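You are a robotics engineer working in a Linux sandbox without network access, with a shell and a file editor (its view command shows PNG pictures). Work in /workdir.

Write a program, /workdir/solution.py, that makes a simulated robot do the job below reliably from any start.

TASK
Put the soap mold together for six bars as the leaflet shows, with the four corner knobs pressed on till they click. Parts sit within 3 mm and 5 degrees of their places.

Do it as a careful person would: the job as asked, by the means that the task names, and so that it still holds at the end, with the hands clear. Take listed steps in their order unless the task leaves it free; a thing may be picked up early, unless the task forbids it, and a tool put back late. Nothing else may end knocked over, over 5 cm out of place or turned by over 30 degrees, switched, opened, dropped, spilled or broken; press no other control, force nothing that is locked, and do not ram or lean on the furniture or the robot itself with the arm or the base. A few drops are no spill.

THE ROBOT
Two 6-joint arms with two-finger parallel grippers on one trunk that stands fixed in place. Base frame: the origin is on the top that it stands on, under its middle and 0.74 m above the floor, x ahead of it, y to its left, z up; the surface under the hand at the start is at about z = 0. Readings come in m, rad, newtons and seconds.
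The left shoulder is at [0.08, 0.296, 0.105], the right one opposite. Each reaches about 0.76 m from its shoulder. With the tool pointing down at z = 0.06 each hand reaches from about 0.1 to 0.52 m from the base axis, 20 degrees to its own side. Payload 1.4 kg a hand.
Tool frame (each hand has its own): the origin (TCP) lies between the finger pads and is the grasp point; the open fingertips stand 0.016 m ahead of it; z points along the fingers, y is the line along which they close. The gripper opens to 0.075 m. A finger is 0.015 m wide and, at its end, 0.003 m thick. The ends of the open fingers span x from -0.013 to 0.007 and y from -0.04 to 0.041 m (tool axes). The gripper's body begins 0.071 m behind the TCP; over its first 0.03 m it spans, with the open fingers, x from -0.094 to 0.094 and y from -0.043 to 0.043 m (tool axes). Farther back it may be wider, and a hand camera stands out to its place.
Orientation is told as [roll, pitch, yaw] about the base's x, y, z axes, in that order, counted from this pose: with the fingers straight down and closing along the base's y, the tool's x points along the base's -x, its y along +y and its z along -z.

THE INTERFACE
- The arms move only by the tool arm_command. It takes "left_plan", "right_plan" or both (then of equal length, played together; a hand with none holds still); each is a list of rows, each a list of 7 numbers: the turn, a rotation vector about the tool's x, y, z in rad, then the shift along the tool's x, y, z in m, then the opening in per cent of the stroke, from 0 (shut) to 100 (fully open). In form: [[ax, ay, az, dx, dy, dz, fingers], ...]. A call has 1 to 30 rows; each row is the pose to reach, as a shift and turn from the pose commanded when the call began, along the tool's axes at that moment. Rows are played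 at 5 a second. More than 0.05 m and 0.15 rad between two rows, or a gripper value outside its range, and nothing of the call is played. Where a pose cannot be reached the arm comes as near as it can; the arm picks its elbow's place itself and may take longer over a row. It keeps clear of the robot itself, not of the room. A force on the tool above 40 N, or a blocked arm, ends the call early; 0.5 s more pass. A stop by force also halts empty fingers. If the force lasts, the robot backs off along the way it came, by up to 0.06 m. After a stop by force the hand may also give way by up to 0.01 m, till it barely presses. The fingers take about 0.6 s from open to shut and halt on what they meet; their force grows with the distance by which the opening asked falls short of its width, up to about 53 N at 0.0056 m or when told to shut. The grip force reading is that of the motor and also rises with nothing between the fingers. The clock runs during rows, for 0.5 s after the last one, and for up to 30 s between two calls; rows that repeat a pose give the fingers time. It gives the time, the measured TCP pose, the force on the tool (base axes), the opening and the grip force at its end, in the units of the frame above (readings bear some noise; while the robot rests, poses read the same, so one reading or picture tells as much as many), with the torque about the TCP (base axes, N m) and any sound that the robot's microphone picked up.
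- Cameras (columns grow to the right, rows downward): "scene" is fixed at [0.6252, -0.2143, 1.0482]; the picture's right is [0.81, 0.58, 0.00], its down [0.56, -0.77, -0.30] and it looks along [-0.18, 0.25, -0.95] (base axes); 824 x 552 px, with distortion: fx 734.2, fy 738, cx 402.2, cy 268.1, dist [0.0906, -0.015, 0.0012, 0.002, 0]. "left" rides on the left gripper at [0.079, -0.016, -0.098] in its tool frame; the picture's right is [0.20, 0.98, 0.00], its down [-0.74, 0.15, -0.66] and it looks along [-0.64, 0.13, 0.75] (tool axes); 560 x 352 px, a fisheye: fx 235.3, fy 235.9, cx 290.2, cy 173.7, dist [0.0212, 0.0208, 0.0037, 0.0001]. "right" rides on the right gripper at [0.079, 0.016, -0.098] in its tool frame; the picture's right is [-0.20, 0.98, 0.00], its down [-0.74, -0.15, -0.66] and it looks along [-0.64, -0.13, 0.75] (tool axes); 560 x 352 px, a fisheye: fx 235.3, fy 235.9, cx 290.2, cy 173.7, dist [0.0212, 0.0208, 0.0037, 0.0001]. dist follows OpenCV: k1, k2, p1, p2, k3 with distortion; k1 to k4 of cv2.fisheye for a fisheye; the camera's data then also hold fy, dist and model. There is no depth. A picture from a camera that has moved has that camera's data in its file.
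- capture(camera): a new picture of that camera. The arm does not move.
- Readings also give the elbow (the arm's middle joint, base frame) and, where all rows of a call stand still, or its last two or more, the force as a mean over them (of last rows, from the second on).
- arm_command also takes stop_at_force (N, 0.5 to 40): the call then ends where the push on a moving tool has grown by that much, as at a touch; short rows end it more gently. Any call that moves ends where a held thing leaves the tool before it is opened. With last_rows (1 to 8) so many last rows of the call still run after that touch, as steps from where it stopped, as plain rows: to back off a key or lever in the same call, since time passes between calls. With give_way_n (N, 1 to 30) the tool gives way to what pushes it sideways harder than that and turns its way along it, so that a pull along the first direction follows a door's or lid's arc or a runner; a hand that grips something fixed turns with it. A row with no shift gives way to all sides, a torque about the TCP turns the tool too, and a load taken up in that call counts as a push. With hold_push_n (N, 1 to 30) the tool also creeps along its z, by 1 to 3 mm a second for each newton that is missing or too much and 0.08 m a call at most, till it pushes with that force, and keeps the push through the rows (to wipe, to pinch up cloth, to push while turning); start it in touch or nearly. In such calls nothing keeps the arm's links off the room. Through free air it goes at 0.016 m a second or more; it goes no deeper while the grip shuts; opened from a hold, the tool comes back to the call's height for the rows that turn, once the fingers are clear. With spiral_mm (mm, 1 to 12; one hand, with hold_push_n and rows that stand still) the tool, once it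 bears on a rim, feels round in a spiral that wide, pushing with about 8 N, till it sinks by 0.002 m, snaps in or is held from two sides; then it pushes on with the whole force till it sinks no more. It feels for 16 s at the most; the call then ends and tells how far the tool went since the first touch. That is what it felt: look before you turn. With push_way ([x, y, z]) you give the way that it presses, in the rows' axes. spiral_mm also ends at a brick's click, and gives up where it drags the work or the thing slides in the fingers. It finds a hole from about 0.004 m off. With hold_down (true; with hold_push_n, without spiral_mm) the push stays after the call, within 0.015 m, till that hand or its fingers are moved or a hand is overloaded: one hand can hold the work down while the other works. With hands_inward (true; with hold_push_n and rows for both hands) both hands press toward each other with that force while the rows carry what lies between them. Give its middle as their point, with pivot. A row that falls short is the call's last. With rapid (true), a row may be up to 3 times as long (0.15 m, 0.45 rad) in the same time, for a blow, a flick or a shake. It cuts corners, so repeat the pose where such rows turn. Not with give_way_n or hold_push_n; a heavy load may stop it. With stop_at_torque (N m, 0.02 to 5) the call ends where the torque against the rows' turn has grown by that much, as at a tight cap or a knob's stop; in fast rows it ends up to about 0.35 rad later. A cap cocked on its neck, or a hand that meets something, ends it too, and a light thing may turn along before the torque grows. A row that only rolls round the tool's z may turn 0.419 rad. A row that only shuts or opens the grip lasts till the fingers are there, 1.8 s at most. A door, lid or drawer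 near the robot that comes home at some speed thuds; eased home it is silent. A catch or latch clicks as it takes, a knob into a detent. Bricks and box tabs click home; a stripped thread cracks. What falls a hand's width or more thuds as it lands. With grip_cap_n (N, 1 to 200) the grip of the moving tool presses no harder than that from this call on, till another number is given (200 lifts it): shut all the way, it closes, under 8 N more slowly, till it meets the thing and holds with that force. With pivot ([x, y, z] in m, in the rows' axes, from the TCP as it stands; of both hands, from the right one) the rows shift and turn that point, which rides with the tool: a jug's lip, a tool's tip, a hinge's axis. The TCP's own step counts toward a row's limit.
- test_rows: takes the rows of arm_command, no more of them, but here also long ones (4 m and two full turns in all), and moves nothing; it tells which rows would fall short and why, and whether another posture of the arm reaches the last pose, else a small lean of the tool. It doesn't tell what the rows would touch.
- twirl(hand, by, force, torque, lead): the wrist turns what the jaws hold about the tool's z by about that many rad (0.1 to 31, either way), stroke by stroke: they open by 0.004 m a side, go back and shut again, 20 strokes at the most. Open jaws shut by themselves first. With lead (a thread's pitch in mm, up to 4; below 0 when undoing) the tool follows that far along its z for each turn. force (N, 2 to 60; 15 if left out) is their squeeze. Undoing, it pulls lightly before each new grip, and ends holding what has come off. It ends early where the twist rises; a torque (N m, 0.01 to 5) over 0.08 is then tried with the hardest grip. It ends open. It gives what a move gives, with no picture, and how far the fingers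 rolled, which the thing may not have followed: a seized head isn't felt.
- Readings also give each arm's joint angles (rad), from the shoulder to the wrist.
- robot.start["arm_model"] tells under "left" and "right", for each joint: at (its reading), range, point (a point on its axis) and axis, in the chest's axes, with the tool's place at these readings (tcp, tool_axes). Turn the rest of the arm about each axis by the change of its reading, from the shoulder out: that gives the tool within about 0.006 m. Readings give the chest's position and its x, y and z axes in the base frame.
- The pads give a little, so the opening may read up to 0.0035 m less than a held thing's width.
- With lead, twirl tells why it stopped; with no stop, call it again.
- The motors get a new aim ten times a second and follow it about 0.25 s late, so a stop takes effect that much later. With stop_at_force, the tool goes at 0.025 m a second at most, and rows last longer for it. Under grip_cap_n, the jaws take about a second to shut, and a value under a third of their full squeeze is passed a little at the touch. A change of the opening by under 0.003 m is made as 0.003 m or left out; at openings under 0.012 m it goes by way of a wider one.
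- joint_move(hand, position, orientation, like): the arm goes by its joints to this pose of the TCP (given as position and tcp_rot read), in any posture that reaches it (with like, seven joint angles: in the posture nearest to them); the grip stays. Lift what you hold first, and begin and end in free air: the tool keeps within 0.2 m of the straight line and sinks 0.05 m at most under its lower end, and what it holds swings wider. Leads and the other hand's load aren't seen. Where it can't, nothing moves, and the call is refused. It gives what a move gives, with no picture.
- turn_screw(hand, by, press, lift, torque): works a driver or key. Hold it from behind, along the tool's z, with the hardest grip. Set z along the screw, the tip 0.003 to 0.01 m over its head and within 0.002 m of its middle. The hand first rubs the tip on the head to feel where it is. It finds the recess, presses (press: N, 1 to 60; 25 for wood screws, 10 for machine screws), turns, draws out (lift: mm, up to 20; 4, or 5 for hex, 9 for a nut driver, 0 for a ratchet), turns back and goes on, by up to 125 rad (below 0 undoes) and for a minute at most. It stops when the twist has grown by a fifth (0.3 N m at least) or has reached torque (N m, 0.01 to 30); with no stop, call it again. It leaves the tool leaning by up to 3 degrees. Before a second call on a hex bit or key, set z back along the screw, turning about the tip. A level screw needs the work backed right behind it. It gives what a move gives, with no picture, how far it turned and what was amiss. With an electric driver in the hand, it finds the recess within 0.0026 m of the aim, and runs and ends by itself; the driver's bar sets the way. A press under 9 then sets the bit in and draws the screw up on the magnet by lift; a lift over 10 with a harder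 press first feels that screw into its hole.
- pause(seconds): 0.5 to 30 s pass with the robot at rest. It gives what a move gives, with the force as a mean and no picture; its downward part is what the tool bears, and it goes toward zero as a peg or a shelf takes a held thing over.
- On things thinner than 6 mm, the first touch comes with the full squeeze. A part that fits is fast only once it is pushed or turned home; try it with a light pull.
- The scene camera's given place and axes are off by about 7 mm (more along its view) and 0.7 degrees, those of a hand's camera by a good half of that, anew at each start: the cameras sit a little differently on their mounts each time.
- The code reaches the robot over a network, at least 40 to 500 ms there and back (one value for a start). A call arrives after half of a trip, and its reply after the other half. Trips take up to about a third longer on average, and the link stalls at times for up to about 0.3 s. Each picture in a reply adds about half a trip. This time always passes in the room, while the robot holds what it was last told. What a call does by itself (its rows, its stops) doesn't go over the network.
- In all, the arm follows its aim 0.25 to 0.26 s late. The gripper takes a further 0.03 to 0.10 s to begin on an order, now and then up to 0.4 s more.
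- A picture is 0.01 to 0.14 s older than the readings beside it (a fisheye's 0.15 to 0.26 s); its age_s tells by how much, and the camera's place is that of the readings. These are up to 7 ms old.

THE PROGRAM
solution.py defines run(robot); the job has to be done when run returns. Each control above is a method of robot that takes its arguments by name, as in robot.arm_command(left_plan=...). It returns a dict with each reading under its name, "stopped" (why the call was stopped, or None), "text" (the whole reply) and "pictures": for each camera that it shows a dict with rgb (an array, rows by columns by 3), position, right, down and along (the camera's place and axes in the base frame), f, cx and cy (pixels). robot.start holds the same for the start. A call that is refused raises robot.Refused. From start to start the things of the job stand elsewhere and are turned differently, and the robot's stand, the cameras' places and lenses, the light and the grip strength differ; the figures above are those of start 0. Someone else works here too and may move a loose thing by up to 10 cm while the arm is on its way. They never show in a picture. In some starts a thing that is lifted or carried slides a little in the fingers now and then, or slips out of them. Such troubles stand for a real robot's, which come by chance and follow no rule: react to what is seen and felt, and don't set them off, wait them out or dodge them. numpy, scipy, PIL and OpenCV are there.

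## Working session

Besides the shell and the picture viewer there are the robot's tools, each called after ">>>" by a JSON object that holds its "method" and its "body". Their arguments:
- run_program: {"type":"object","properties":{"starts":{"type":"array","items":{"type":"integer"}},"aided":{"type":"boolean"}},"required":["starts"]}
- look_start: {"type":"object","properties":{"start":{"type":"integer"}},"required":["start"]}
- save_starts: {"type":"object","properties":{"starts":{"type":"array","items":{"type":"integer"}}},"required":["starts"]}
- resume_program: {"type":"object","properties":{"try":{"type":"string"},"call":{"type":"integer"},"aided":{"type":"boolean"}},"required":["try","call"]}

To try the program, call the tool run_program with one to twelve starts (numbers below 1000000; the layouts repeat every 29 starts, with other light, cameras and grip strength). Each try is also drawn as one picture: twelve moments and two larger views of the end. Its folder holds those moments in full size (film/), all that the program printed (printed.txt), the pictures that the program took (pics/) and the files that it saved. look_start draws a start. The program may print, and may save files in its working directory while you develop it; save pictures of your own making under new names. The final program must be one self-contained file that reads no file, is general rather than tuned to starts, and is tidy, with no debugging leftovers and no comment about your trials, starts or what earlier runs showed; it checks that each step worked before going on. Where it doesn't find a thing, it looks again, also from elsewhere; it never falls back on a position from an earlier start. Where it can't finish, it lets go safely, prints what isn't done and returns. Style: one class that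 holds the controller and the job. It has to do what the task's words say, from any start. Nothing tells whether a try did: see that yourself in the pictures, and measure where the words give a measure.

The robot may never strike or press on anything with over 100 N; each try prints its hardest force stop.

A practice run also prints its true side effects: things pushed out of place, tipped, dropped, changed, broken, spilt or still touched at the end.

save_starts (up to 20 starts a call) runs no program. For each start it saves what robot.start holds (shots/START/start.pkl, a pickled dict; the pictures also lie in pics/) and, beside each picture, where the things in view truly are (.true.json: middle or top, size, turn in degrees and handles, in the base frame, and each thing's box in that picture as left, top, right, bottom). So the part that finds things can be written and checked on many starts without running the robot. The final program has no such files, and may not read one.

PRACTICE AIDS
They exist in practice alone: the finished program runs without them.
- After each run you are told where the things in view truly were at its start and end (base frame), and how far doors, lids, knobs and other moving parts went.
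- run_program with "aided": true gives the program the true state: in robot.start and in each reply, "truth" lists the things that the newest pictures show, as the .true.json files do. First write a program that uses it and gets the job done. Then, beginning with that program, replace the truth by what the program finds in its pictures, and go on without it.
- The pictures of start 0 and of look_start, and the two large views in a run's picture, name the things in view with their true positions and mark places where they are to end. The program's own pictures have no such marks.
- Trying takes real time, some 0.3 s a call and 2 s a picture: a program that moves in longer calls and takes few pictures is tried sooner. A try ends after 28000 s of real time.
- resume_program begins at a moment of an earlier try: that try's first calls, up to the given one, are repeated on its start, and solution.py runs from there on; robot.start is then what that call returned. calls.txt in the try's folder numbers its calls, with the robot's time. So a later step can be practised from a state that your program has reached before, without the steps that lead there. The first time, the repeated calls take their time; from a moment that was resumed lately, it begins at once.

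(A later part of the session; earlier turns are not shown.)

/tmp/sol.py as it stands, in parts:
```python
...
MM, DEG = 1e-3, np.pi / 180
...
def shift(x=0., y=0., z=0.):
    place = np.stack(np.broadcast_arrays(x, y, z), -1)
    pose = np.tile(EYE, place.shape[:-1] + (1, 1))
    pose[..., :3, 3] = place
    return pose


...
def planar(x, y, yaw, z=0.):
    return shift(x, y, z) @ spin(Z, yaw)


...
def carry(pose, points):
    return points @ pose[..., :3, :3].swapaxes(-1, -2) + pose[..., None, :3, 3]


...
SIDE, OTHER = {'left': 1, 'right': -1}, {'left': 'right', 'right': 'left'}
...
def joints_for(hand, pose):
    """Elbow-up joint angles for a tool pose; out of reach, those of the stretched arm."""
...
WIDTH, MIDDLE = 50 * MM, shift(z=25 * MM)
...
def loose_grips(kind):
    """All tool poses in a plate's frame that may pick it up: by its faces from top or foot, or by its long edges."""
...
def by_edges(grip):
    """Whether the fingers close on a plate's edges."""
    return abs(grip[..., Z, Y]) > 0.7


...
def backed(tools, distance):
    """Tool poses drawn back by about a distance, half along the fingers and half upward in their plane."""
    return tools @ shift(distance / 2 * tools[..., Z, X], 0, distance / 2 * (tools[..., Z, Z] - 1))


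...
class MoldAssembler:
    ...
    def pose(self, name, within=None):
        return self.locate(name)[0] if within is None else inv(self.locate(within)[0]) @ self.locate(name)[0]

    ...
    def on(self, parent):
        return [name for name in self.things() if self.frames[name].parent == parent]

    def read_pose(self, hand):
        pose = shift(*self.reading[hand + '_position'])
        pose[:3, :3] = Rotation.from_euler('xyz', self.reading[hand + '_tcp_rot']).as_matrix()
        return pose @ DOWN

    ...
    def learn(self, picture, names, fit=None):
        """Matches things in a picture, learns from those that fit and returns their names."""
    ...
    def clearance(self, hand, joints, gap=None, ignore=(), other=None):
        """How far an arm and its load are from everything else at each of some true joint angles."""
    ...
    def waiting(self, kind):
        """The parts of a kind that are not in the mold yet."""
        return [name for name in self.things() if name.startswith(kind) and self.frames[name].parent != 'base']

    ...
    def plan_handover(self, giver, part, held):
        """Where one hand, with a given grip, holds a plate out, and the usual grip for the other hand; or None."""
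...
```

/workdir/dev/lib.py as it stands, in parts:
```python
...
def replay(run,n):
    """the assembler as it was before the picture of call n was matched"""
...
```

```bash
cd /workdir; sed -n 226,284p runs/023_start0/log.txt | cut -c1-170; echo; sed -n 128,190p runs/023_start13/log.txt | cut -c1-170 | grep -v scene
```

```text
   found short wall 0 0.85 125 [0.174 0.125 0.018] [0.181 0.12  0.034] 88
  #254 t=514 right camera: short_wall_0=0.85/125
   at base [ 0.426 -0.173] 133 | long board [0.639 0.085] -3 | short board [0.23  0.092] -5 knobs 4
   pick right [[0.707, 0.0, -0.707, 0.045], [0.707, 0.0, 0.707, -0.009], [0.0, -1.0, 0.0, 0.025]]
> fit_plate #254 t=514 ['right', 'short wall 0', 0.064]
> reach_for #254 t=514 ['right', 'short wall 0', 0.064, 0.055]
  #256 t=521 right camera: short_wall_0=0.96/86 long_board=0.85/82 long_divider_2=0.80/74 short_board=0.75/176 short_wall_1=0.68/65 cross_divider_2=0.85/78 cross_divider_
  #258 t=524 right camera: short_wall_0=0.96/88
     reach miss [0.7 0.6 0.3]
!! mishap the right hand has not got hold of the short wall 0
    ~~~~~~~~~^^^^^^^^^^^^^^^^^^^^^^^    ~~~~~~~~~~~~~^^^^^^^^^^^^^^^^^^^^^^^^^^^^^^^^^^^^^^^^^^^^^^^^^^^^^^^^^^^^^^^^^^^^^^^^^^^^
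> withdraw #263 t=533 ['left']
> withdraw #263 t=533 ['right']
> survey #268 t=541 []
  #270 t=546 scene: base=0.88/403 long_wall_0=0.78/103 long_wall_1=0.80/102
  #270 t=546 scene: long_board=0.81/343 long_divider_2=0.98/119
  #270 t=546 scene: short_board=0.87/308 short_wall_1=0.90/63 cross_divider_2=0.91/74 cross_divider_3=0.91/74
  #270 t=546 scene: leaflet=0.96/197
   at base [ 0.425 -0.174] 133 | long board [0.638 0.085] -3 | short board [0.229 0.092] -5 knobs 4
   pick right [[0.574, 0.0, -0.819, 0.048], [0.819, 0.0, 0.574, -0.007], [0.0, -1.0, 0.0, 0.025]]
> fit_plate #270 t=546 ['right', 'short wall 0', 0.064]
> reach_for #270 t=546 ['right', 'short wall 0', 0.064, 0.055]
  #272 t=552 right camera: short_wall_0=0.88/81 long_board=0.86/79 long_divider_2=0.79/74 short_board=0.76/202 short_wall_1=0.80/66 cross_divider_2=0.88/81 cross_divider_
  #274 t=555 right camera: short_wall_0=0.86/81
     reach miss [-0.5 -0.1 -0.5]
     slip [np.float64(11.0), np.float64(7.6), np.float64(15.1)] [ -0.5  -0.    0.6 -10.3  -0.7   0. ]
  #281 t=564 right camera: short_wall_0=0.99/70
> hand_over #281 t=564 ['right', 'short wall 0']
   handover [[0.53, 0.75, 0.4, 0.24], [-0.85, 0.51, 0.16, 0.03], [-0.08, -0.42, 0.9, 0.21]] [ 0.586 -0.504  2.476 -0.102 -0.95  -1.42 ]
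  #283 t=569 right camera: short_wall_0=0.99/70
> reach_for #283 t=569 ['left', 'short wall 0', 0.034, 0.055]
  #285 t=573 left camera: short_wall_0=0.77/83 base=0.79/234 long_wall_1=0.89/46 long_board=0.82/228 long_divider_2=0.77/77
  #287 t=576 left camera: short_wall_0=0.84/117
     reach miss [-0.7 -0.8  0.1]
  #293 t=584 left camera: short_wall_0=0.91/85
> survey #294 t=591 []
  #296 t=595 scene: base=0.88/402 long_wall_0=0.79/103 long_wall_1=0.78/102
  #296 t=595 scene: long_board=0.81/343 long_divider_2=0.98/119
  #296 t=595 scene: short_board=0.86/338 short_wall_1=0.92/64 cross_divider_2=0.92/74 cross_divider_3=0.93/74
  #296 t=595 scene: leaflet=0.96/197
   at base [ 0.425 -0.175] 133 | long board [0.639 0.084] -3 | short board [0.229 0.092] -5 knobs 4
> hand_over #296 t=595 ['left', 'short wall 0']
   handover [[-0.51, 0.49, -0.7, 0.36], [-0.75, 0.15, 0.65, -0.14], [0.42, 0.86, 0.29, 0.28]] [-0.769  0.071  2.172 -0.925  0.802  0.877]
  #298 t=602 left camera: short_wall_0=0.91/85
> reach_for #298 t=602 ['right', 'short wall 0', 0.034, 0.055]
  #300 t=610 right camera: short_wall_0=0.91/70 base=0.77/186 long_wall_1=0.86/46 long_board=0.78/158 short_board=0.70/281 short_wall_1=0.85/53 cross_divider_2=0.76/64 cr
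  #302 t=612 right camera: short_wall_0=0.85/102
     reach miss [-0.4 -0.   0.2]
!! mishap the right hand has not got hold of the short wall 0
    ~~~~~~~~~^^^^^^^^^^^^^^^^^^^^^^^^^^^^^    ~~~~~~~~~~~~~^^^^^^^^^^^^^^^^^^^^^^^^^^^^^^^^^^^^^^^^^^^^^^^^^^^^^^^^^^^^^^^^^^^^^^^^^^^^
> withdraw #308 t=621 ['left']
> withdraw #308 t=621 ['right']
> survey #310 t=624 []
  #313 t=634 scene: base=0.88/402 long_wall_0=0.79/103 long_wall_1=0.78/102
  #313 t=634 scene: long_board=0.81/343 long_divider_2=0.98/119
  #313 t=634 scene: short_board=0.85/339 short_wall_1=0.91/64 cross_divider_2=0.92/74 cross_divider_3=0.92/74
  #313 t=634 scene: leaflet=0.96/196
   at base [ 0.425 -0.175] 133 | long board [0.638 0.084] -3 | short board [0.228 0.092] -5 knobs 4
> hand_over #313 t=634 ['left', 'short wall 0']

   found short wall 0 0.91 109 [ 0.231 -0.043  0.027] [ 0.231 -0.042  0.015] 105
  #149 t=317 left camera: short_wall_0=0.91/109
   at base [ 0.446 -0.159] 121 | long board [0.636 0.08 ] -5 | short board [0.225 0.091] -1 knobs 4
   pick right [[0.996, 0.0, -0.087, -0.04], [0.087, 0.0, 0.996, -0.011], [0.0, -1.0, 0.0, 0.025]]
> fit_plate #149 t=317 ['right', 'short wall 0', 0.064]
> reach_for #149 t=317 ['right', 'short wall 0', 0.064, 0.055]
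  #152 t=331 right camera: short_wall_0=0.93/96 base=0.61/201 long_board=0.82/40 short_board=0.68/158 short_wall_1=0.84/40 cross_divider_2=0.44/115 cross_divider_3=0.75/1
  #154 t=334 right camera: short_wall_0=0.94/117
     reach miss [ 2.4 -4.6 16.8]
!! mishap the right hand does not get at the short wall 0
    self.reach_for(hand, part, grip, gap, height)    r = f(self, *a, **k)
> withdraw #160 t=340 ['left']
> withdraw #160 t=340 ['right']
> survey #163 t=347 []
   at base [ 0.446 -0.158] 121 | long board [0.636 0.08 ] -5 | short board [0.225 0.091] -1 knobs 4
   pick right [[-0.906, 0.0, -0.423, 0.019], [-0.423, 0.0, 0.906, -0.011], [0.0, 1.0, -0.0, 0.025]]
> fit_plate #165 t=351 ['right', 'short wall 0', 0.064]
> reach_for #165 t=351 ['right', 'short wall 0', 0.064, 0.055]
  look failed ('short wall 0',)
!! mishap the short wall 0 is not where it was expected
    ~~~~~~~~~^^^^^^^^^^^^^^^^^^^^^^^           ~~~~~~~~~~^^^^^^^^^^^^^^^^^^^^^^^^^^^
> withdraw #170 t=365 ['left']
> withdraw #170 t=365 ['right']
> survey #173 t=373 []
> find_plate #176 t=384 ['short wall 0']
  #178 t=394 right camera: base=0.64/370 long_wall_0=0.72/72 long_wall_1=0.70/97 long_board=0.83/55 short_board=0.80/248 cross_divider_2=0.42/53 cross_divider_3=0.66/59
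   found short wall 0 0.82 89 [ 0.183 -0.098  0.048] [ 0.182 -0.122  0.007] 109
  #178 t=394 right camera: short_wall_0=0.82/89
   at base [ 0.448 -0.158] 121 | long board [0.637 0.081] -5 | short board [0.226 0.091] -1 knobs 4
   pick right [[0.906, -0.0, 0.423, -0.019], [0.423, -0.0, -0.906, 0.011], [0.0, 1.0, -0.0, 0.025]]
> fit_plate #178 t=394 ['right', 'short wall 0', 0.064]
> reach_for #178 t=394 ['right', 'short wall 0', 0.064, 0.055]
  #180 t=404 right camera: short_wall_0=0.78/144 short_board=0.75/307 short_wall_1=0.84/53 cross_divider_2=0.46/76 cross_divider_3=0.71/79
  #182 t=407 right camera: short_wall_0=0.79/160
     reach miss [-2.2 -3.   7.4]
!! mishap the right hand does not get at the short wall 0
    self.reach_for(hand, part, grip, gap, height)    r = f(self, *a, **k)
> withdraw #188 t=413 ['left']
> withdraw #188 t=413 ['right']
> survey #191 t=420 []
   at base [ 0.448 -0.157] 121 | long board [0.637 0.082] -5 | short board [0.226 0.092] -1 knobs 4
   pick right [[-0.996, 0.0, -0.087, 0.013], [0.087, -0.0, -0.996, 0.011], [-0.0, -1.0, 0.0, 0.025]]
> fit_plate #194 t=428 ['right', 'short wall 0', 0.064]
> reach_for #194 t=428 ['right', 'short wall 0', 0.064, 0.055]
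  #196 t=436 right camera: short_wall_0=0.77/154 base=0.63/59 long_board=0.77/99 long_divider_2=0.77/69 short_board=0.61/258 short_wall_1=0.79/50 cross_divider_2=0.40/96 
  #198 t=439 right camera: short_wall_0=0.77/141
     reach miss [-0.6 -1.6  8.9]
!! mishap the right hand does not get at the short wall 0
    self.reach_for(hand, part, grip, gap, height)    r = f(self, *a, **k)
> withdraw #204 t=445 ['left']
> withdraw #204 t=445 ['right']
```

```bash
cd /workdir/dev; cat mont.py; python3 - <<'EOF'
import cv2,numpy as np
def m(fs,out,cols=2,s=0.7):
    ims=[cv2.resize(cv2.imread(f),(int(1120*s),int(704*s))) for f in fs]
    ims+=[ims[0]*0]*(-len(ims)%cols)
    cv2.imwrite(out,np.vstack([np.hstack(ims[k:k+cols]) for k in range(0,len(ims),cols)]))
m([f'../runs/023_start0/o{n}.jpg' for n in (125,131,140,150)],'m.png')
m([f'../runs/023_start13/o{n}.jpg' for n in (149,154,178,182)],'m2.png')
EOF
grep -E "^(147|149|154|176|182|198) " ../runs/023_start13/truth.txt | tr '|' '\n' | grep -E "short mold|camera|^[0-9]"; grep -E "^1(5[4-9]|8[2-8]) " ../runs/023_start13/trace.txt
```

```text
import sys,cv2,numpy as np
def mont(ims,cols,out,scale=1):
    ims=[cv2.resize(i,None,fx=scale,fy=scale,interpolation=cv2.INTER_CUBIC if scale>1 else cv2.INTER_AREA) if scale!=1 else i for i in ims]
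    h=max(i.shape[0] for i in ims);w=max(i.shape[1] for i in ims)
    rows=(len(ims)+cols-1)//cols
    M=np.zeros((rows*h,cols*w,3),np.uint8)
    for k,i in enumerate(ims): M[k//cols*h:k//cols*h+i.shape[0],k%cols*w:k%cols*w+i.shape[1]]=i
    cv2.imwrite(out,M)
if __name__=='__main__':
    cols=int(sys.argv[1]);sc=float(sys.argv[2]);ims=[]
    for f in sys.argv[3:]:
        i=cv2.imread(f);cv2.putText(i,f.split('/')[-1][:-4],(3,14),0,0.5,(0,255,255),1);ims.append(i)
    mont(ims,cols,'/workdir/dev/m.png',sc)
def crop(f,x0,y0,w,h,s=5,gamma=1,step=20):
    i=cv2.imread(f) if isinstance(f,str) else f
    i=i[y0:y0+h,x0:x0+w]; i=(255*(i/255.)**gamma).astype(np.uint8); i=cv2.resize(i,None,fx=s,fy=s,interpolation=cv2.INTER_CUBIC)
    for x in range((x0+9)//10*10,x0+w,10):
        X=int((x-x0+.5)*s); cv2.line(i,(X,0),(X,6),(0,0,255),1)
        if x%step==0: cv2.putText(i,str(x),(X-12,18),0,0.4,(0,0,255),1)
    for y in range((y0+9)//10*10,y0+h,10):
        Y=int((y-y0+.5)*s); cv2.line(i,(0,Y),(6,Y),(0,0,255),1)
        if y%step==0: cv2.putText(i,str(y),(8,Y+4),0,0.4,(0,0,255),1)
    return i
147 scene soap mold base [0.447, -0.154, 0.042] -58.0 0 
 short mold wall [0.232, -0.038, 0.01] 0.0 107 
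 short mold wall [0.204, 0.138, 0.035] 90.0 0 
149 left soap mold base [0.447, -0.154, 0.042] -58.0 0 
 short mold wall [0.232, -0.038, 0.01] 0.0 107 
 short mold wall [0.204, 0.138, 0.035] 90.0 0 
154 right soap mold base [0.447, -0.154, 0.042] -58.0 0 
 short mold wall [0.232, -0.038, 0.01] 0.0 107 
 short mold wall [0.204, 0.138, 0.035] 90.0 0 
176 scene soap mold base [0.447, -0.154, 0.042] -58.0 0 
 short mold wall [0.183, -0.121, 0.003] -4.0 90 
 short mold wall [0.204, 0.138, 0.035] 90.0 0 
182 right soap mold base [0.447, -0.154, 0.042] -58.0 0 
 short mold wall [0.183, -0.121, 0.003] -4.0 90 
 short mold wall [0.204, 0.138, 0.035] 90.0 0 
198 right soap mold base [0.447, -0.154, 0.042] -58.0 0 
 short mold wall [0.183, -0.121, 0.003] -4.0 90 
 short mold wall [0.204, 0.138, 0.035] 90.0 0 
155 336.7 right [0.2723, -0.0432, 0.0408] [0.299, -0.105, -0.002] [-3.9, -2.2, 9.1] 0.0639
156 338.0 right [0.2731, -0.0429, 0.0394] [0.304, -0.115, -0.004] [-5.7, -4.3, 16.9] 0.0636
157 339.2 right [0.2727, -0.0427, 0.0392] [0.302, -0.117, -0.002] [-5.3, -3.2, 17.7] 0.0639
158 340.3 right [0.2727, -0.0429, 0.0391] [0.302, -0.117, 0.0] [-6.1, -4.5, 17.7] 0.0639
183 409.4 right [0.1573, -0.1196, 0.0243] [-0.223, 0.391, 3.016] [-10.8, -6.4, 15.3] 0.0639
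184 410.8 right [0.1574, -0.1203, 0.0229] [-0.216, 0.393, 3.019] [-15.6, -5.2, 20.9] 0.0639
185 411.9 right [0.1576, -0.1206, 0.0226] [-0.214, 0.388, 3.017] [-18.0, -3.4, 22.8] 0.0639
186 413.0 right [0.1578, -0.1207, 0.0225] [-0.215, 0.383, 3.016] [-19.7, -4.1, 24.7] 0.0639
```

View /workdir/dev/m.png

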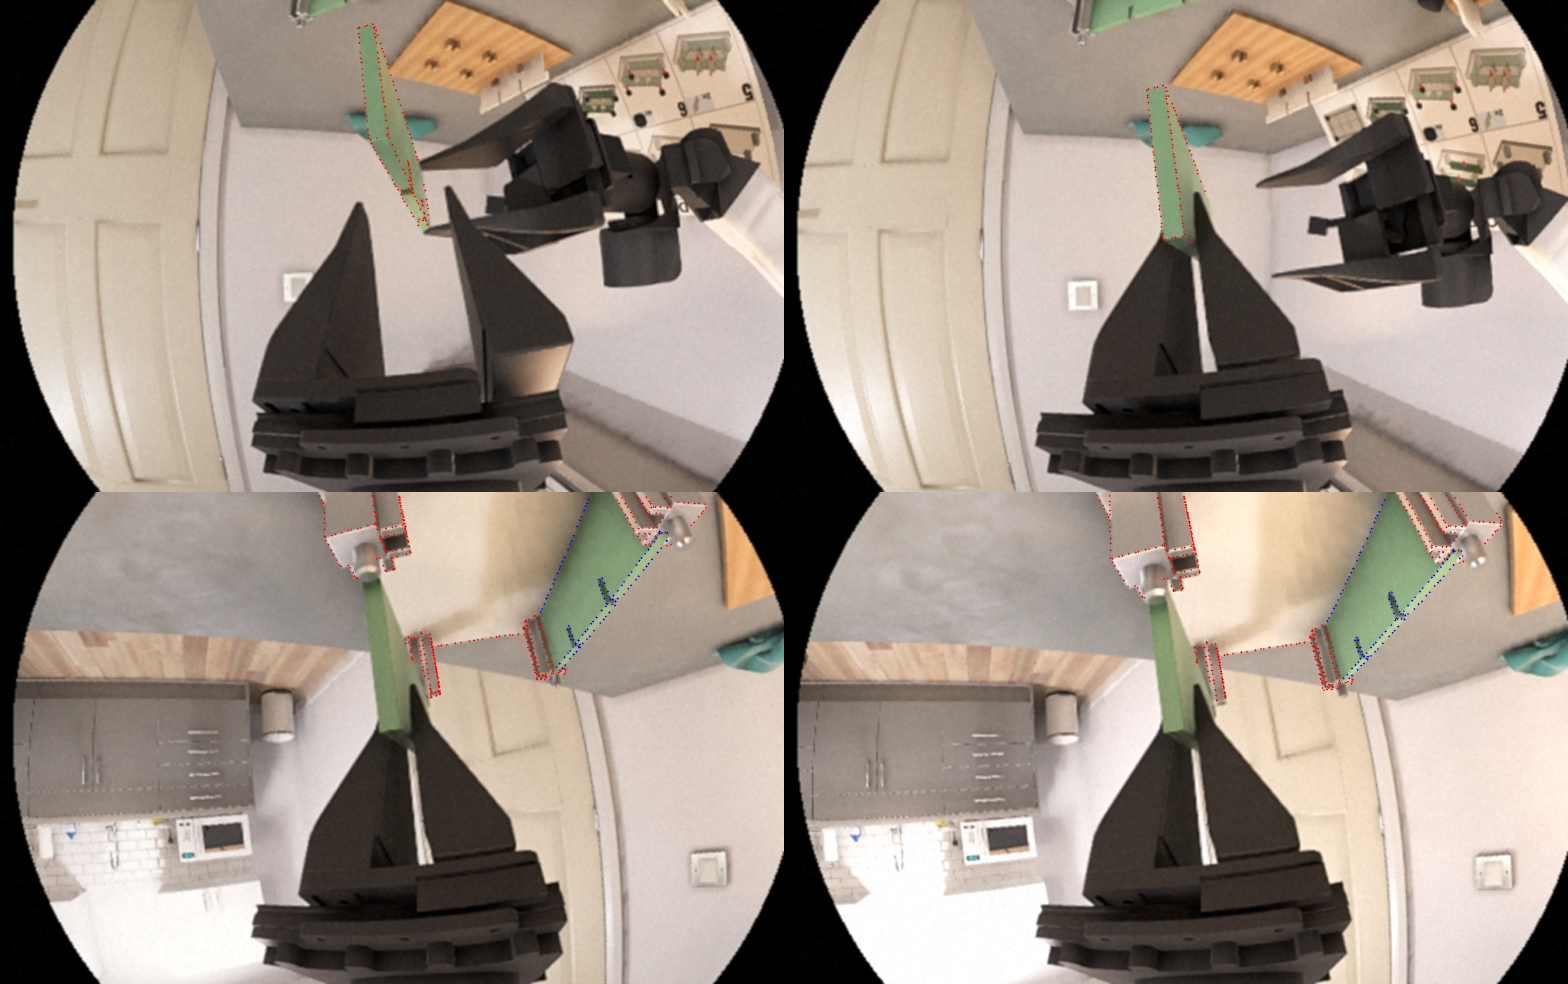

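View /workdir/dev/m2.png

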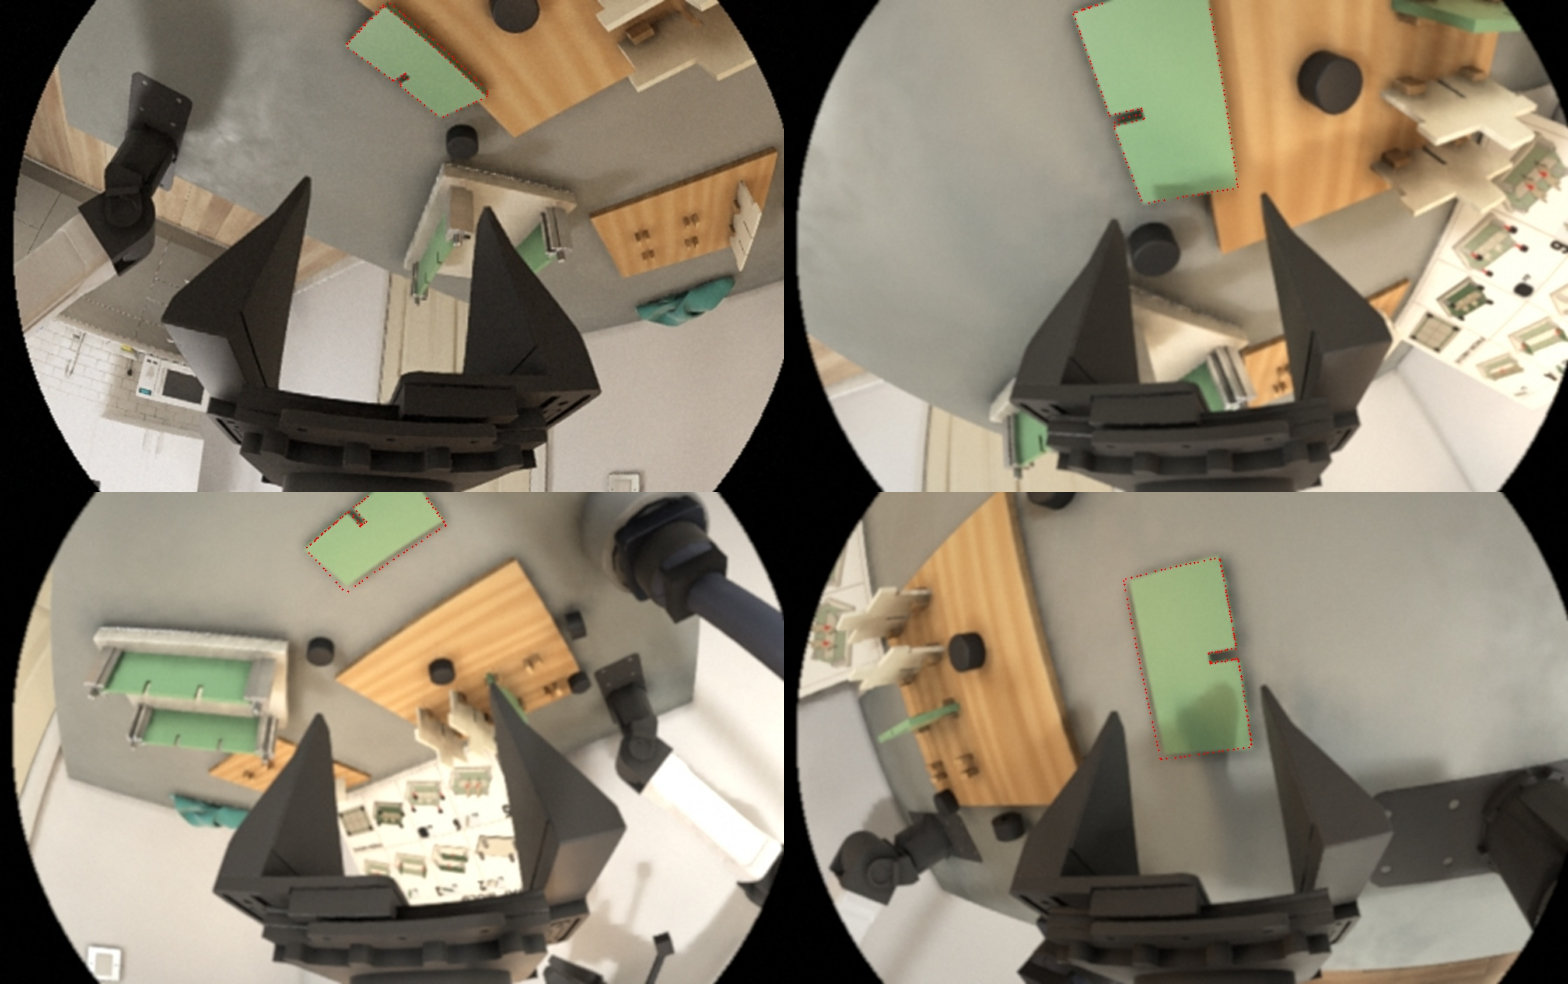

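```bash
cd /workdir/dev; export OMP_NUM_THREADS=1 OPENBLAS_NUM_THREADS=1; cat > d6.py <<'EOF'
from lib import *
import re
def truth(run,n):
    for l in open(f'/workdir/runs/{run}/truth.txt'):
        if l.startswith(f'{n} '):
            return [(t.split(' [')[0].strip().split(' ',2)[-1] if k==0 else t.split(' [')[0].strip(), np.array(eval('['+t.split('[')[1].split(']')[0]+']')), t.split(']')[1].split()) for k,t in enumerate(l.split('|')) if '[' in t]
if __name__=='__main__':
  for n in (140,150,166,182,208):
    T=truth('023_start0',n)
    b=[t for t in T if 'base' in t[0]][0]
    B=planar(*b[1][:2],float(b[2][0])*DEG)
    print(n,[(t[0],(carry(inv(B),t[1][None])[0]*1e3).round(1),t[2]) for t in T if 'long mold' in t[0]],b[1:])
  m,pic,_=replay('023_start13',154)
  m.learn(pic,['short wall 0']);print(m.pose('short wall 0')@MIDDLE, [(k,m.pose(k)[:3,3]) for k in m.waiting('knob')],m.pose('right'),m.read_pose('right'))
EOF
python3 d6.py
```

```text
140 [('long mold wall', array([ -2.6, -55.9, 105. ]), ['134.0', '1']), ('long mold wall', array([-1. , 56.6, 47. ]), ['-47.0', '0'])] (array([ 0.422, -0.174,  0.042]), ['-46.0', '0'])
150 [('long mold wall', array([ -2.6, -55.9,  96. ]), ['134.0', '1']), ('long mold wall', array([-1. , 56.6, 47. ]), ['-47.0', '0'])] (array([ 0.422, -0.174,  0.042]), ['-46.0', '0'])
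166 [('long mold wall', array([ -2.6, -55.9,  95. ]), ['134.0', '2']), ('long mold wall', array([-1. , 56.6, 47. ]), ['-47.0', '0'])] (array([ 0.422, -0.174,  0.042]), ['-46.0', '0'])
182 [('long mold wall', array([ -2.6, -55.9,  94. ]), ['133.0', '2']), ('long mold wall', array([-1. , 56.6, 47. ]), ['-47.0', '0'])] (array([ 0.422, -0.174,  0.042]), ['-46.0', '0'])
208 [('long mold wall', array([ -0.5, -55.2, 106. ]), ['-47.0', '0']), ('long mold wall', array([-1. , 56.6, 47. ]), ['-47.0', '0'])] (array([ 0.422, -0.174,  0.042]), ['-46.0', '0'])
[[-1.     0.01  -0.013  0.232]
 [ 0.016  0.281 -0.96  -0.04 ]
 [-0.006 -0.96  -0.281  0.01 ]
 [ 0.     0.     0.     1.   ]] [('knob 0', array([0.116, 0.182, 0.016])), ('knob 1', array([0.238, 0.04 , 0.016])), ('knob 2', array([ 0.312, -0.072,  0.016])), ('knob 3', array([0.096, 0.078, 0.016]))] [[-0.995  0.004  0.105  0.271]
 [ 0.033  0.959  0.28  -0.052]
 [-0.099  0.282 -0.954  0.052]
 [ 0.     0.     0.     1.   ]] [[-0.995 -0.049  0.083  0.27 ]
 [-0.021  0.95   0.311 -0.047]
 [-0.094  0.308 -0.947  0.053]
 [ 0.     0.     0.     1.   ]]
```

```bash
cd /workdir/dev; export OMP_NUM_THREADS=1 OPENBLAS_NUM_THREADS=1; cat > d7.py <<'EOF'
from lib import *
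m,pic,_=replay('023_start0',386); m.widths={}
part='short wall 1'
m.learn(pic,[part])
print(m.pose(part,'base')@MIDDLE,[ (k,m.pose(k,'base')[:3,3]) for k in m.on('base')])
grips=loose_grips('short wall')
for hand in SIDE:
    tools=m.pose(part)@grips
    ways=np.array([backed(tools,5*MM),backed(tools,0.055),shift(z=0.06)@tools])
    ease=m.ease(hand,ways).min(0)
    some=np.flatnonzero((ease>0.03)&by_edges(grips)&(tools[:,Z,Z]<0.2))
    room=m.clearance(hand,joints_for(hand,ways[:2,some]),0.064,[part])
    for i in np.argsort(-room.min(0))[:5]: print(hand,ease[some[i]].round(2),(room[:,i]*1e3).round(1),(inv(m.pose('base'))@tools[some[i]])[:3].round(3).tolist())
EOF
python3 d7.py
```

```text
Traceback (most recent call last):
  File "/workdir/dev/d7.py", line 4, in <module>
    m.learn(pic,[part])
    ~~~~~~~^^^^^^^^^^^^
  File "/tmp/sol.py", line 794, in learn
    fit = fit or self.match(picture, names)
                 ~~~~~~~~~~^^^^^^^^^^^^^^^^
  File "/tmp/sol.py", line 789, in match
    starts = [self.state] + self.guesses(picture, names)
                            ~~~~~~~~~~~~^^^^^^^^^^^^^^^^
  File "/tmp/sol.py", line 727, in guesses
    points, steps = self.outline(picture, name)
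                    ~~~~~~~~~~~~^^^^^^^^^^^^^^^
  File "/tmp/sol.py", line 700, in outline
    points, steps = knob_outline(inv(view)[:3, 3]) if shape is KNOB else (shape.points, shape.steps)
                                                                          ^^^^^^^^^^^^
AttributeError: 'NoneType' object has no attribute 'points'
```

```bash
cd /workdir/dev; export OMP_NUM_THREADS=1 OPENBLAS_NUM_THREADS=1; ls ../runs/023_start0/state_3[89]*; sed -i 's/386/391/; s/^m.learn.*//' d7.py; python3 d7.py
```

```text
../runs/023_start0/state_384.pkl
../runs/023_start0/state_386.pkl
../runs/023_start0/state_390.pkl
../runs/023_start0/state_392.pkl
../runs/023_start0/state_394.pkl
../runs/023_start0/state_396.pkl
../runs/023_start0/state_398.pklTraceback (most recent call last):
  File "/workdir/dev/d7.py", line 2, in <module>
    m,pic,_=replay('023_start0',391); m.widths={}
            ~~~~~~^^^^^^^^^^^^^^^^^^
  File "/workdir/dev/lib.py", line 21, in replay
    m=MoldAssembler.__new__(MoldAssembler);m.__dict__.update(pickle.load(open(f'{d}/state_{n:03d}.pkl','rb')))
                                                                         ~~~~^^^^^^^^^^^^^^^^^^^^^^^^^^^^^^^
FileNotFoundError: [Errno 2] No such file or directory: '/workdir/runs/023_start0/state_391.pkl'
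```

```bash
cd /workdir/dev; export OMP_NUM_THREADS=1 OPENBLAS_NUM_THREADS=1; sed -i 's/391/390/' d7.py; python3 d7.py
```

```text
[[ 0.178 -0.1    0.979  0.021]
 [-0.984 -0.025  0.177 -0.   ]
 [ 0.007 -0.995 -0.103  0.026]
 [ 0.     0.     0.     1.   ]] [('long wall 0', array([0.001, 0.056, 0.023])), ('long wall 1', array([ 0.001, -0.056,  0.022])), ('short wall 0', array([0.09 , 0.   , 0.022]))]
right 0.03 [1.2 8.2] [[-0.146, 0.979, -0.143, 0.015], [0.957, 0.177, 0.231, 0.036], [0.251, -0.103, -0.962, 0.037]]
right 0.56 [ 0.6 23.3] [[-0.198, 0.979, -0.051, 0.025], [0.944, 0.177, -0.279, -0.015], [-0.264, -0.103, -0.959, 0.037]]
right 0.69 [ 0.6 22.4] [[-0.204, 0.979, -0.015, 0.026], [0.881, 0.177, -0.438, -0.022], [-0.426, -0.103, -0.899, 0.037]]
right 0.19 [ 0.5 23.2] [[-0.169, 0.979, -0.115, 0.018], [0.982, 0.177, 0.061, 0.019], [0.08, -0.103, -0.991, 0.037]]
right 0.71 [ 0.5 24.1] [[-0.204, 0.979, -0.015, 0.024], [0.881, 0.177, -0.438, -0.012], [-0.426, -0.103, -0.899, 0.037]]
```

```bash
cd /workdir/dev; export OMP_NUM_THREADS=1 OPENBLAS_NUM_THREADS=1; cat >> d7.py <<'EOF'
G=loose_grips('short wall'); G=G[by_edges(G)][:180]
seen=set()
for g in G:
    key=(round(g[X,3],3),round(g[X,Z],2),round(g[X,X],2),round(g[Y,Z],2))
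    if g[Y,Z]>0 or g[X,3]<0: continue
    r=[sum(m.plan_handover(h,part,g) is not None for _ in range(2)) for h in SIDE]
    print(key,r)
EOF
time python3 d7.py | tail -n +11
```

```text
(np.float64(0.029), np.float64(-0.42), np.float64(-0.91), np.float64(-0.91)) [2, 1]
(np.float64(0.026), np.float64(-0.26), np.float64(-0.97), np.float64(-0.97)) [2, 1]
(np.float64(0.023), np.float64(-0.09), np.float64(-1.0), np.float64(-1.0)) [2, 1]
(np.float64(0.029), np.float64(0.09), np.float64(-1.0), np.float64(-1.0)) [2, 1]
(np.float64(0.026), np.float64(0.26), np.float64(-0.97), np.float64(-0.97)) [2, 0]
(np.float64(0.023), np.float64(0.42), np.float64(-0.91), np.float64(-0.91)) [2, 0]
(np.float64(0.02), np.float64(0.57), np.float64(-0.82), np.float64(-0.82)) [0, 0]
(np.float64(0.018), np.float64(0.71), np.float64(-0.71), np.float64(-0.71)) [0, 0]
(np.float64(0.015), np.float64(0.82), np.float64(-0.57), np.float64(-0.57)) [0, 0]
(np.float64(0.043), np.float64(-0.57), np.float64(-0.82), np.float64(-0.82)) [2, 2]
(np.float64(0.04), np.float64(-0.42), np.float64(-0.91), np.float64(-0.91)) [2, 1]
(np.float64(0.037), np.float64(-0.26), np.float64(-0.97), np.float64(-0.97)) [2, 1]
(np.float64(0.034), np.float64(-0.09), np.float64(-1.0), np.float64(-1.0)) [2, 0]
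(np.float64(0.04), np.float64(0.09), np.float64(-1.0), np.float64(-1.0)) [2, 2]
(np.float64(0.037), np.float64(0.26), np.float64(-0.97), np.float64(-0.97)) [2, 2]
(np.float64(0.034), np.float64(0.42), np.float64(-0.91), np.float64(-0.91)) [2, 2]
(np.float64(0.031), np.float64(0.57), np.float64(-0.82), np.float64(-0.82)) [0, 0]
(np.float64(0.029), np.float64(0.71), np.float64(-0.71), np.float64(-0.71)) [0, 0]
(np.float64(0.026), np.float64(0.82), np.float64(-0.57), np.float64(-0.57)) [0, 0]
(np.float64(0.022), np.float64(-0.57), np.float64(-0.82), np.float64(-0.82)) [2, 2]
(np.float64(0.019), np.float64(-0.42), np.float64(-0.91), np.float64(-0.91)) [2, 0]
(np.float64(0.016), np.float64(-0.26), np.float64(-0.97), np.float64(-0.97)) [2, 2]
(np.float64(0.013), np.float64(-0.09), np.float64(-1.0), np.float64(-1.0)) [2, 0]
(np.float64(0.019), np.float64(0.09), np.float64(-1.0), np.float64(-1.0)) [2, 1]
(np.float64(0.016), np.float64(0.26), np.float64(-0.97), np.float64(-0.97)) [2, 0]
(np.float64(0.013), np.float64(0.42), np.float64(-0.91), np.float64(-0.91)) [0, 0]
(np.float64(0.01), np.float64(0.57), np.float64(-0.82), np.float64(-0.82)) [0, 0]
(np.float64(0.008), np.float64(0.71), np.float64(-0.71), np.float64(-0.71)) [0, 0]
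(np.float64(0.005), np.float64(0.82), np.float64(-0.57), np.float64(-0.57)) [0, 0]
(np.float64(0.02), np.float64(0.57), np.float64(0.82), np.float64(-0.82)) [0, 0]
(np.float64(0.023), np.float64(0.42), np.float64(0.91), np.float64(-0.91)) [0, 0]
(np.float64(0.026), np.float64(0.26), np.float64(0.97), np.float64(-0.97)) [0, 0]
(np.float64(0.029), np.float64(0.09), np.float64(1.0), np.float64(-1.0)) [0, 0]
(np.float64(0.023), np.float64(-0.09), np.float64(1.0), np.float64(-1.0)) [0, 0]
(np.float64(0.026), np.float64(-0.26), np.float64(0.97), np.float64(-0.97)) [2, 0]
(np.float64(0.029), np.float64(-0.42), np.float64(0.91), np.float64(-0.91)) [2, 2]
(np.float64(0.032), np.float64(-0.57), np.float64(0.82), np.float64(-0.82)) [2, 2]
(np.float64(0.034), np.float64(-0.71), np.float64(0.71), np.float64(-0.71)) [2, 2]
(np.float64(0.037), np.float64(-0.82), np.float64(0.57), np.float64(-0.57)) [2, 2]
(np.float64(0.031), np.float64(0.57), np.float64(0.82), np.float64(-0.82)) [0, 0]
(np.float64(0.034), np.float64(0.42), np.float64(0.91), np.float64(-0.91)) [0, 0]
(np.float64(0.037), np.float64(0.26), np.float64(0.97), np.float64(-0.97)) [0, 0]
(np.float64(0.04), np.float64(0.09), np.float64(1.0), np.float64(-1.0)) [0, 0]
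(np.float64(0.034), np.float64(-0.09), np.float64(1.0), np.float64(-1.0)) [1, 0]
(np.float64(0.037), np.float64(-0.26), np.float64(0.97), np.float64(-0.97)) [2, 1]
(np.float64(0.04), np.float64(-0.42), np.float64(0.91), np.float64(-0.91)) [2, 2]
(np.float64(0.043), np.float64(-0.57), np.float64(0.82), np.float64(-0.82)) [2, 2]
(np.float64(0.045), np.float64(-0.71), np.float64(0.71), np.float64(-0.71)) [2, 2]
(np.float64(0.048), np.float64(-0.82), np.float64(0.57), np.float64(-0.57)) [2, 2]
real	0m53.891s
user	0m52.872s
sys	0m1.012s
```

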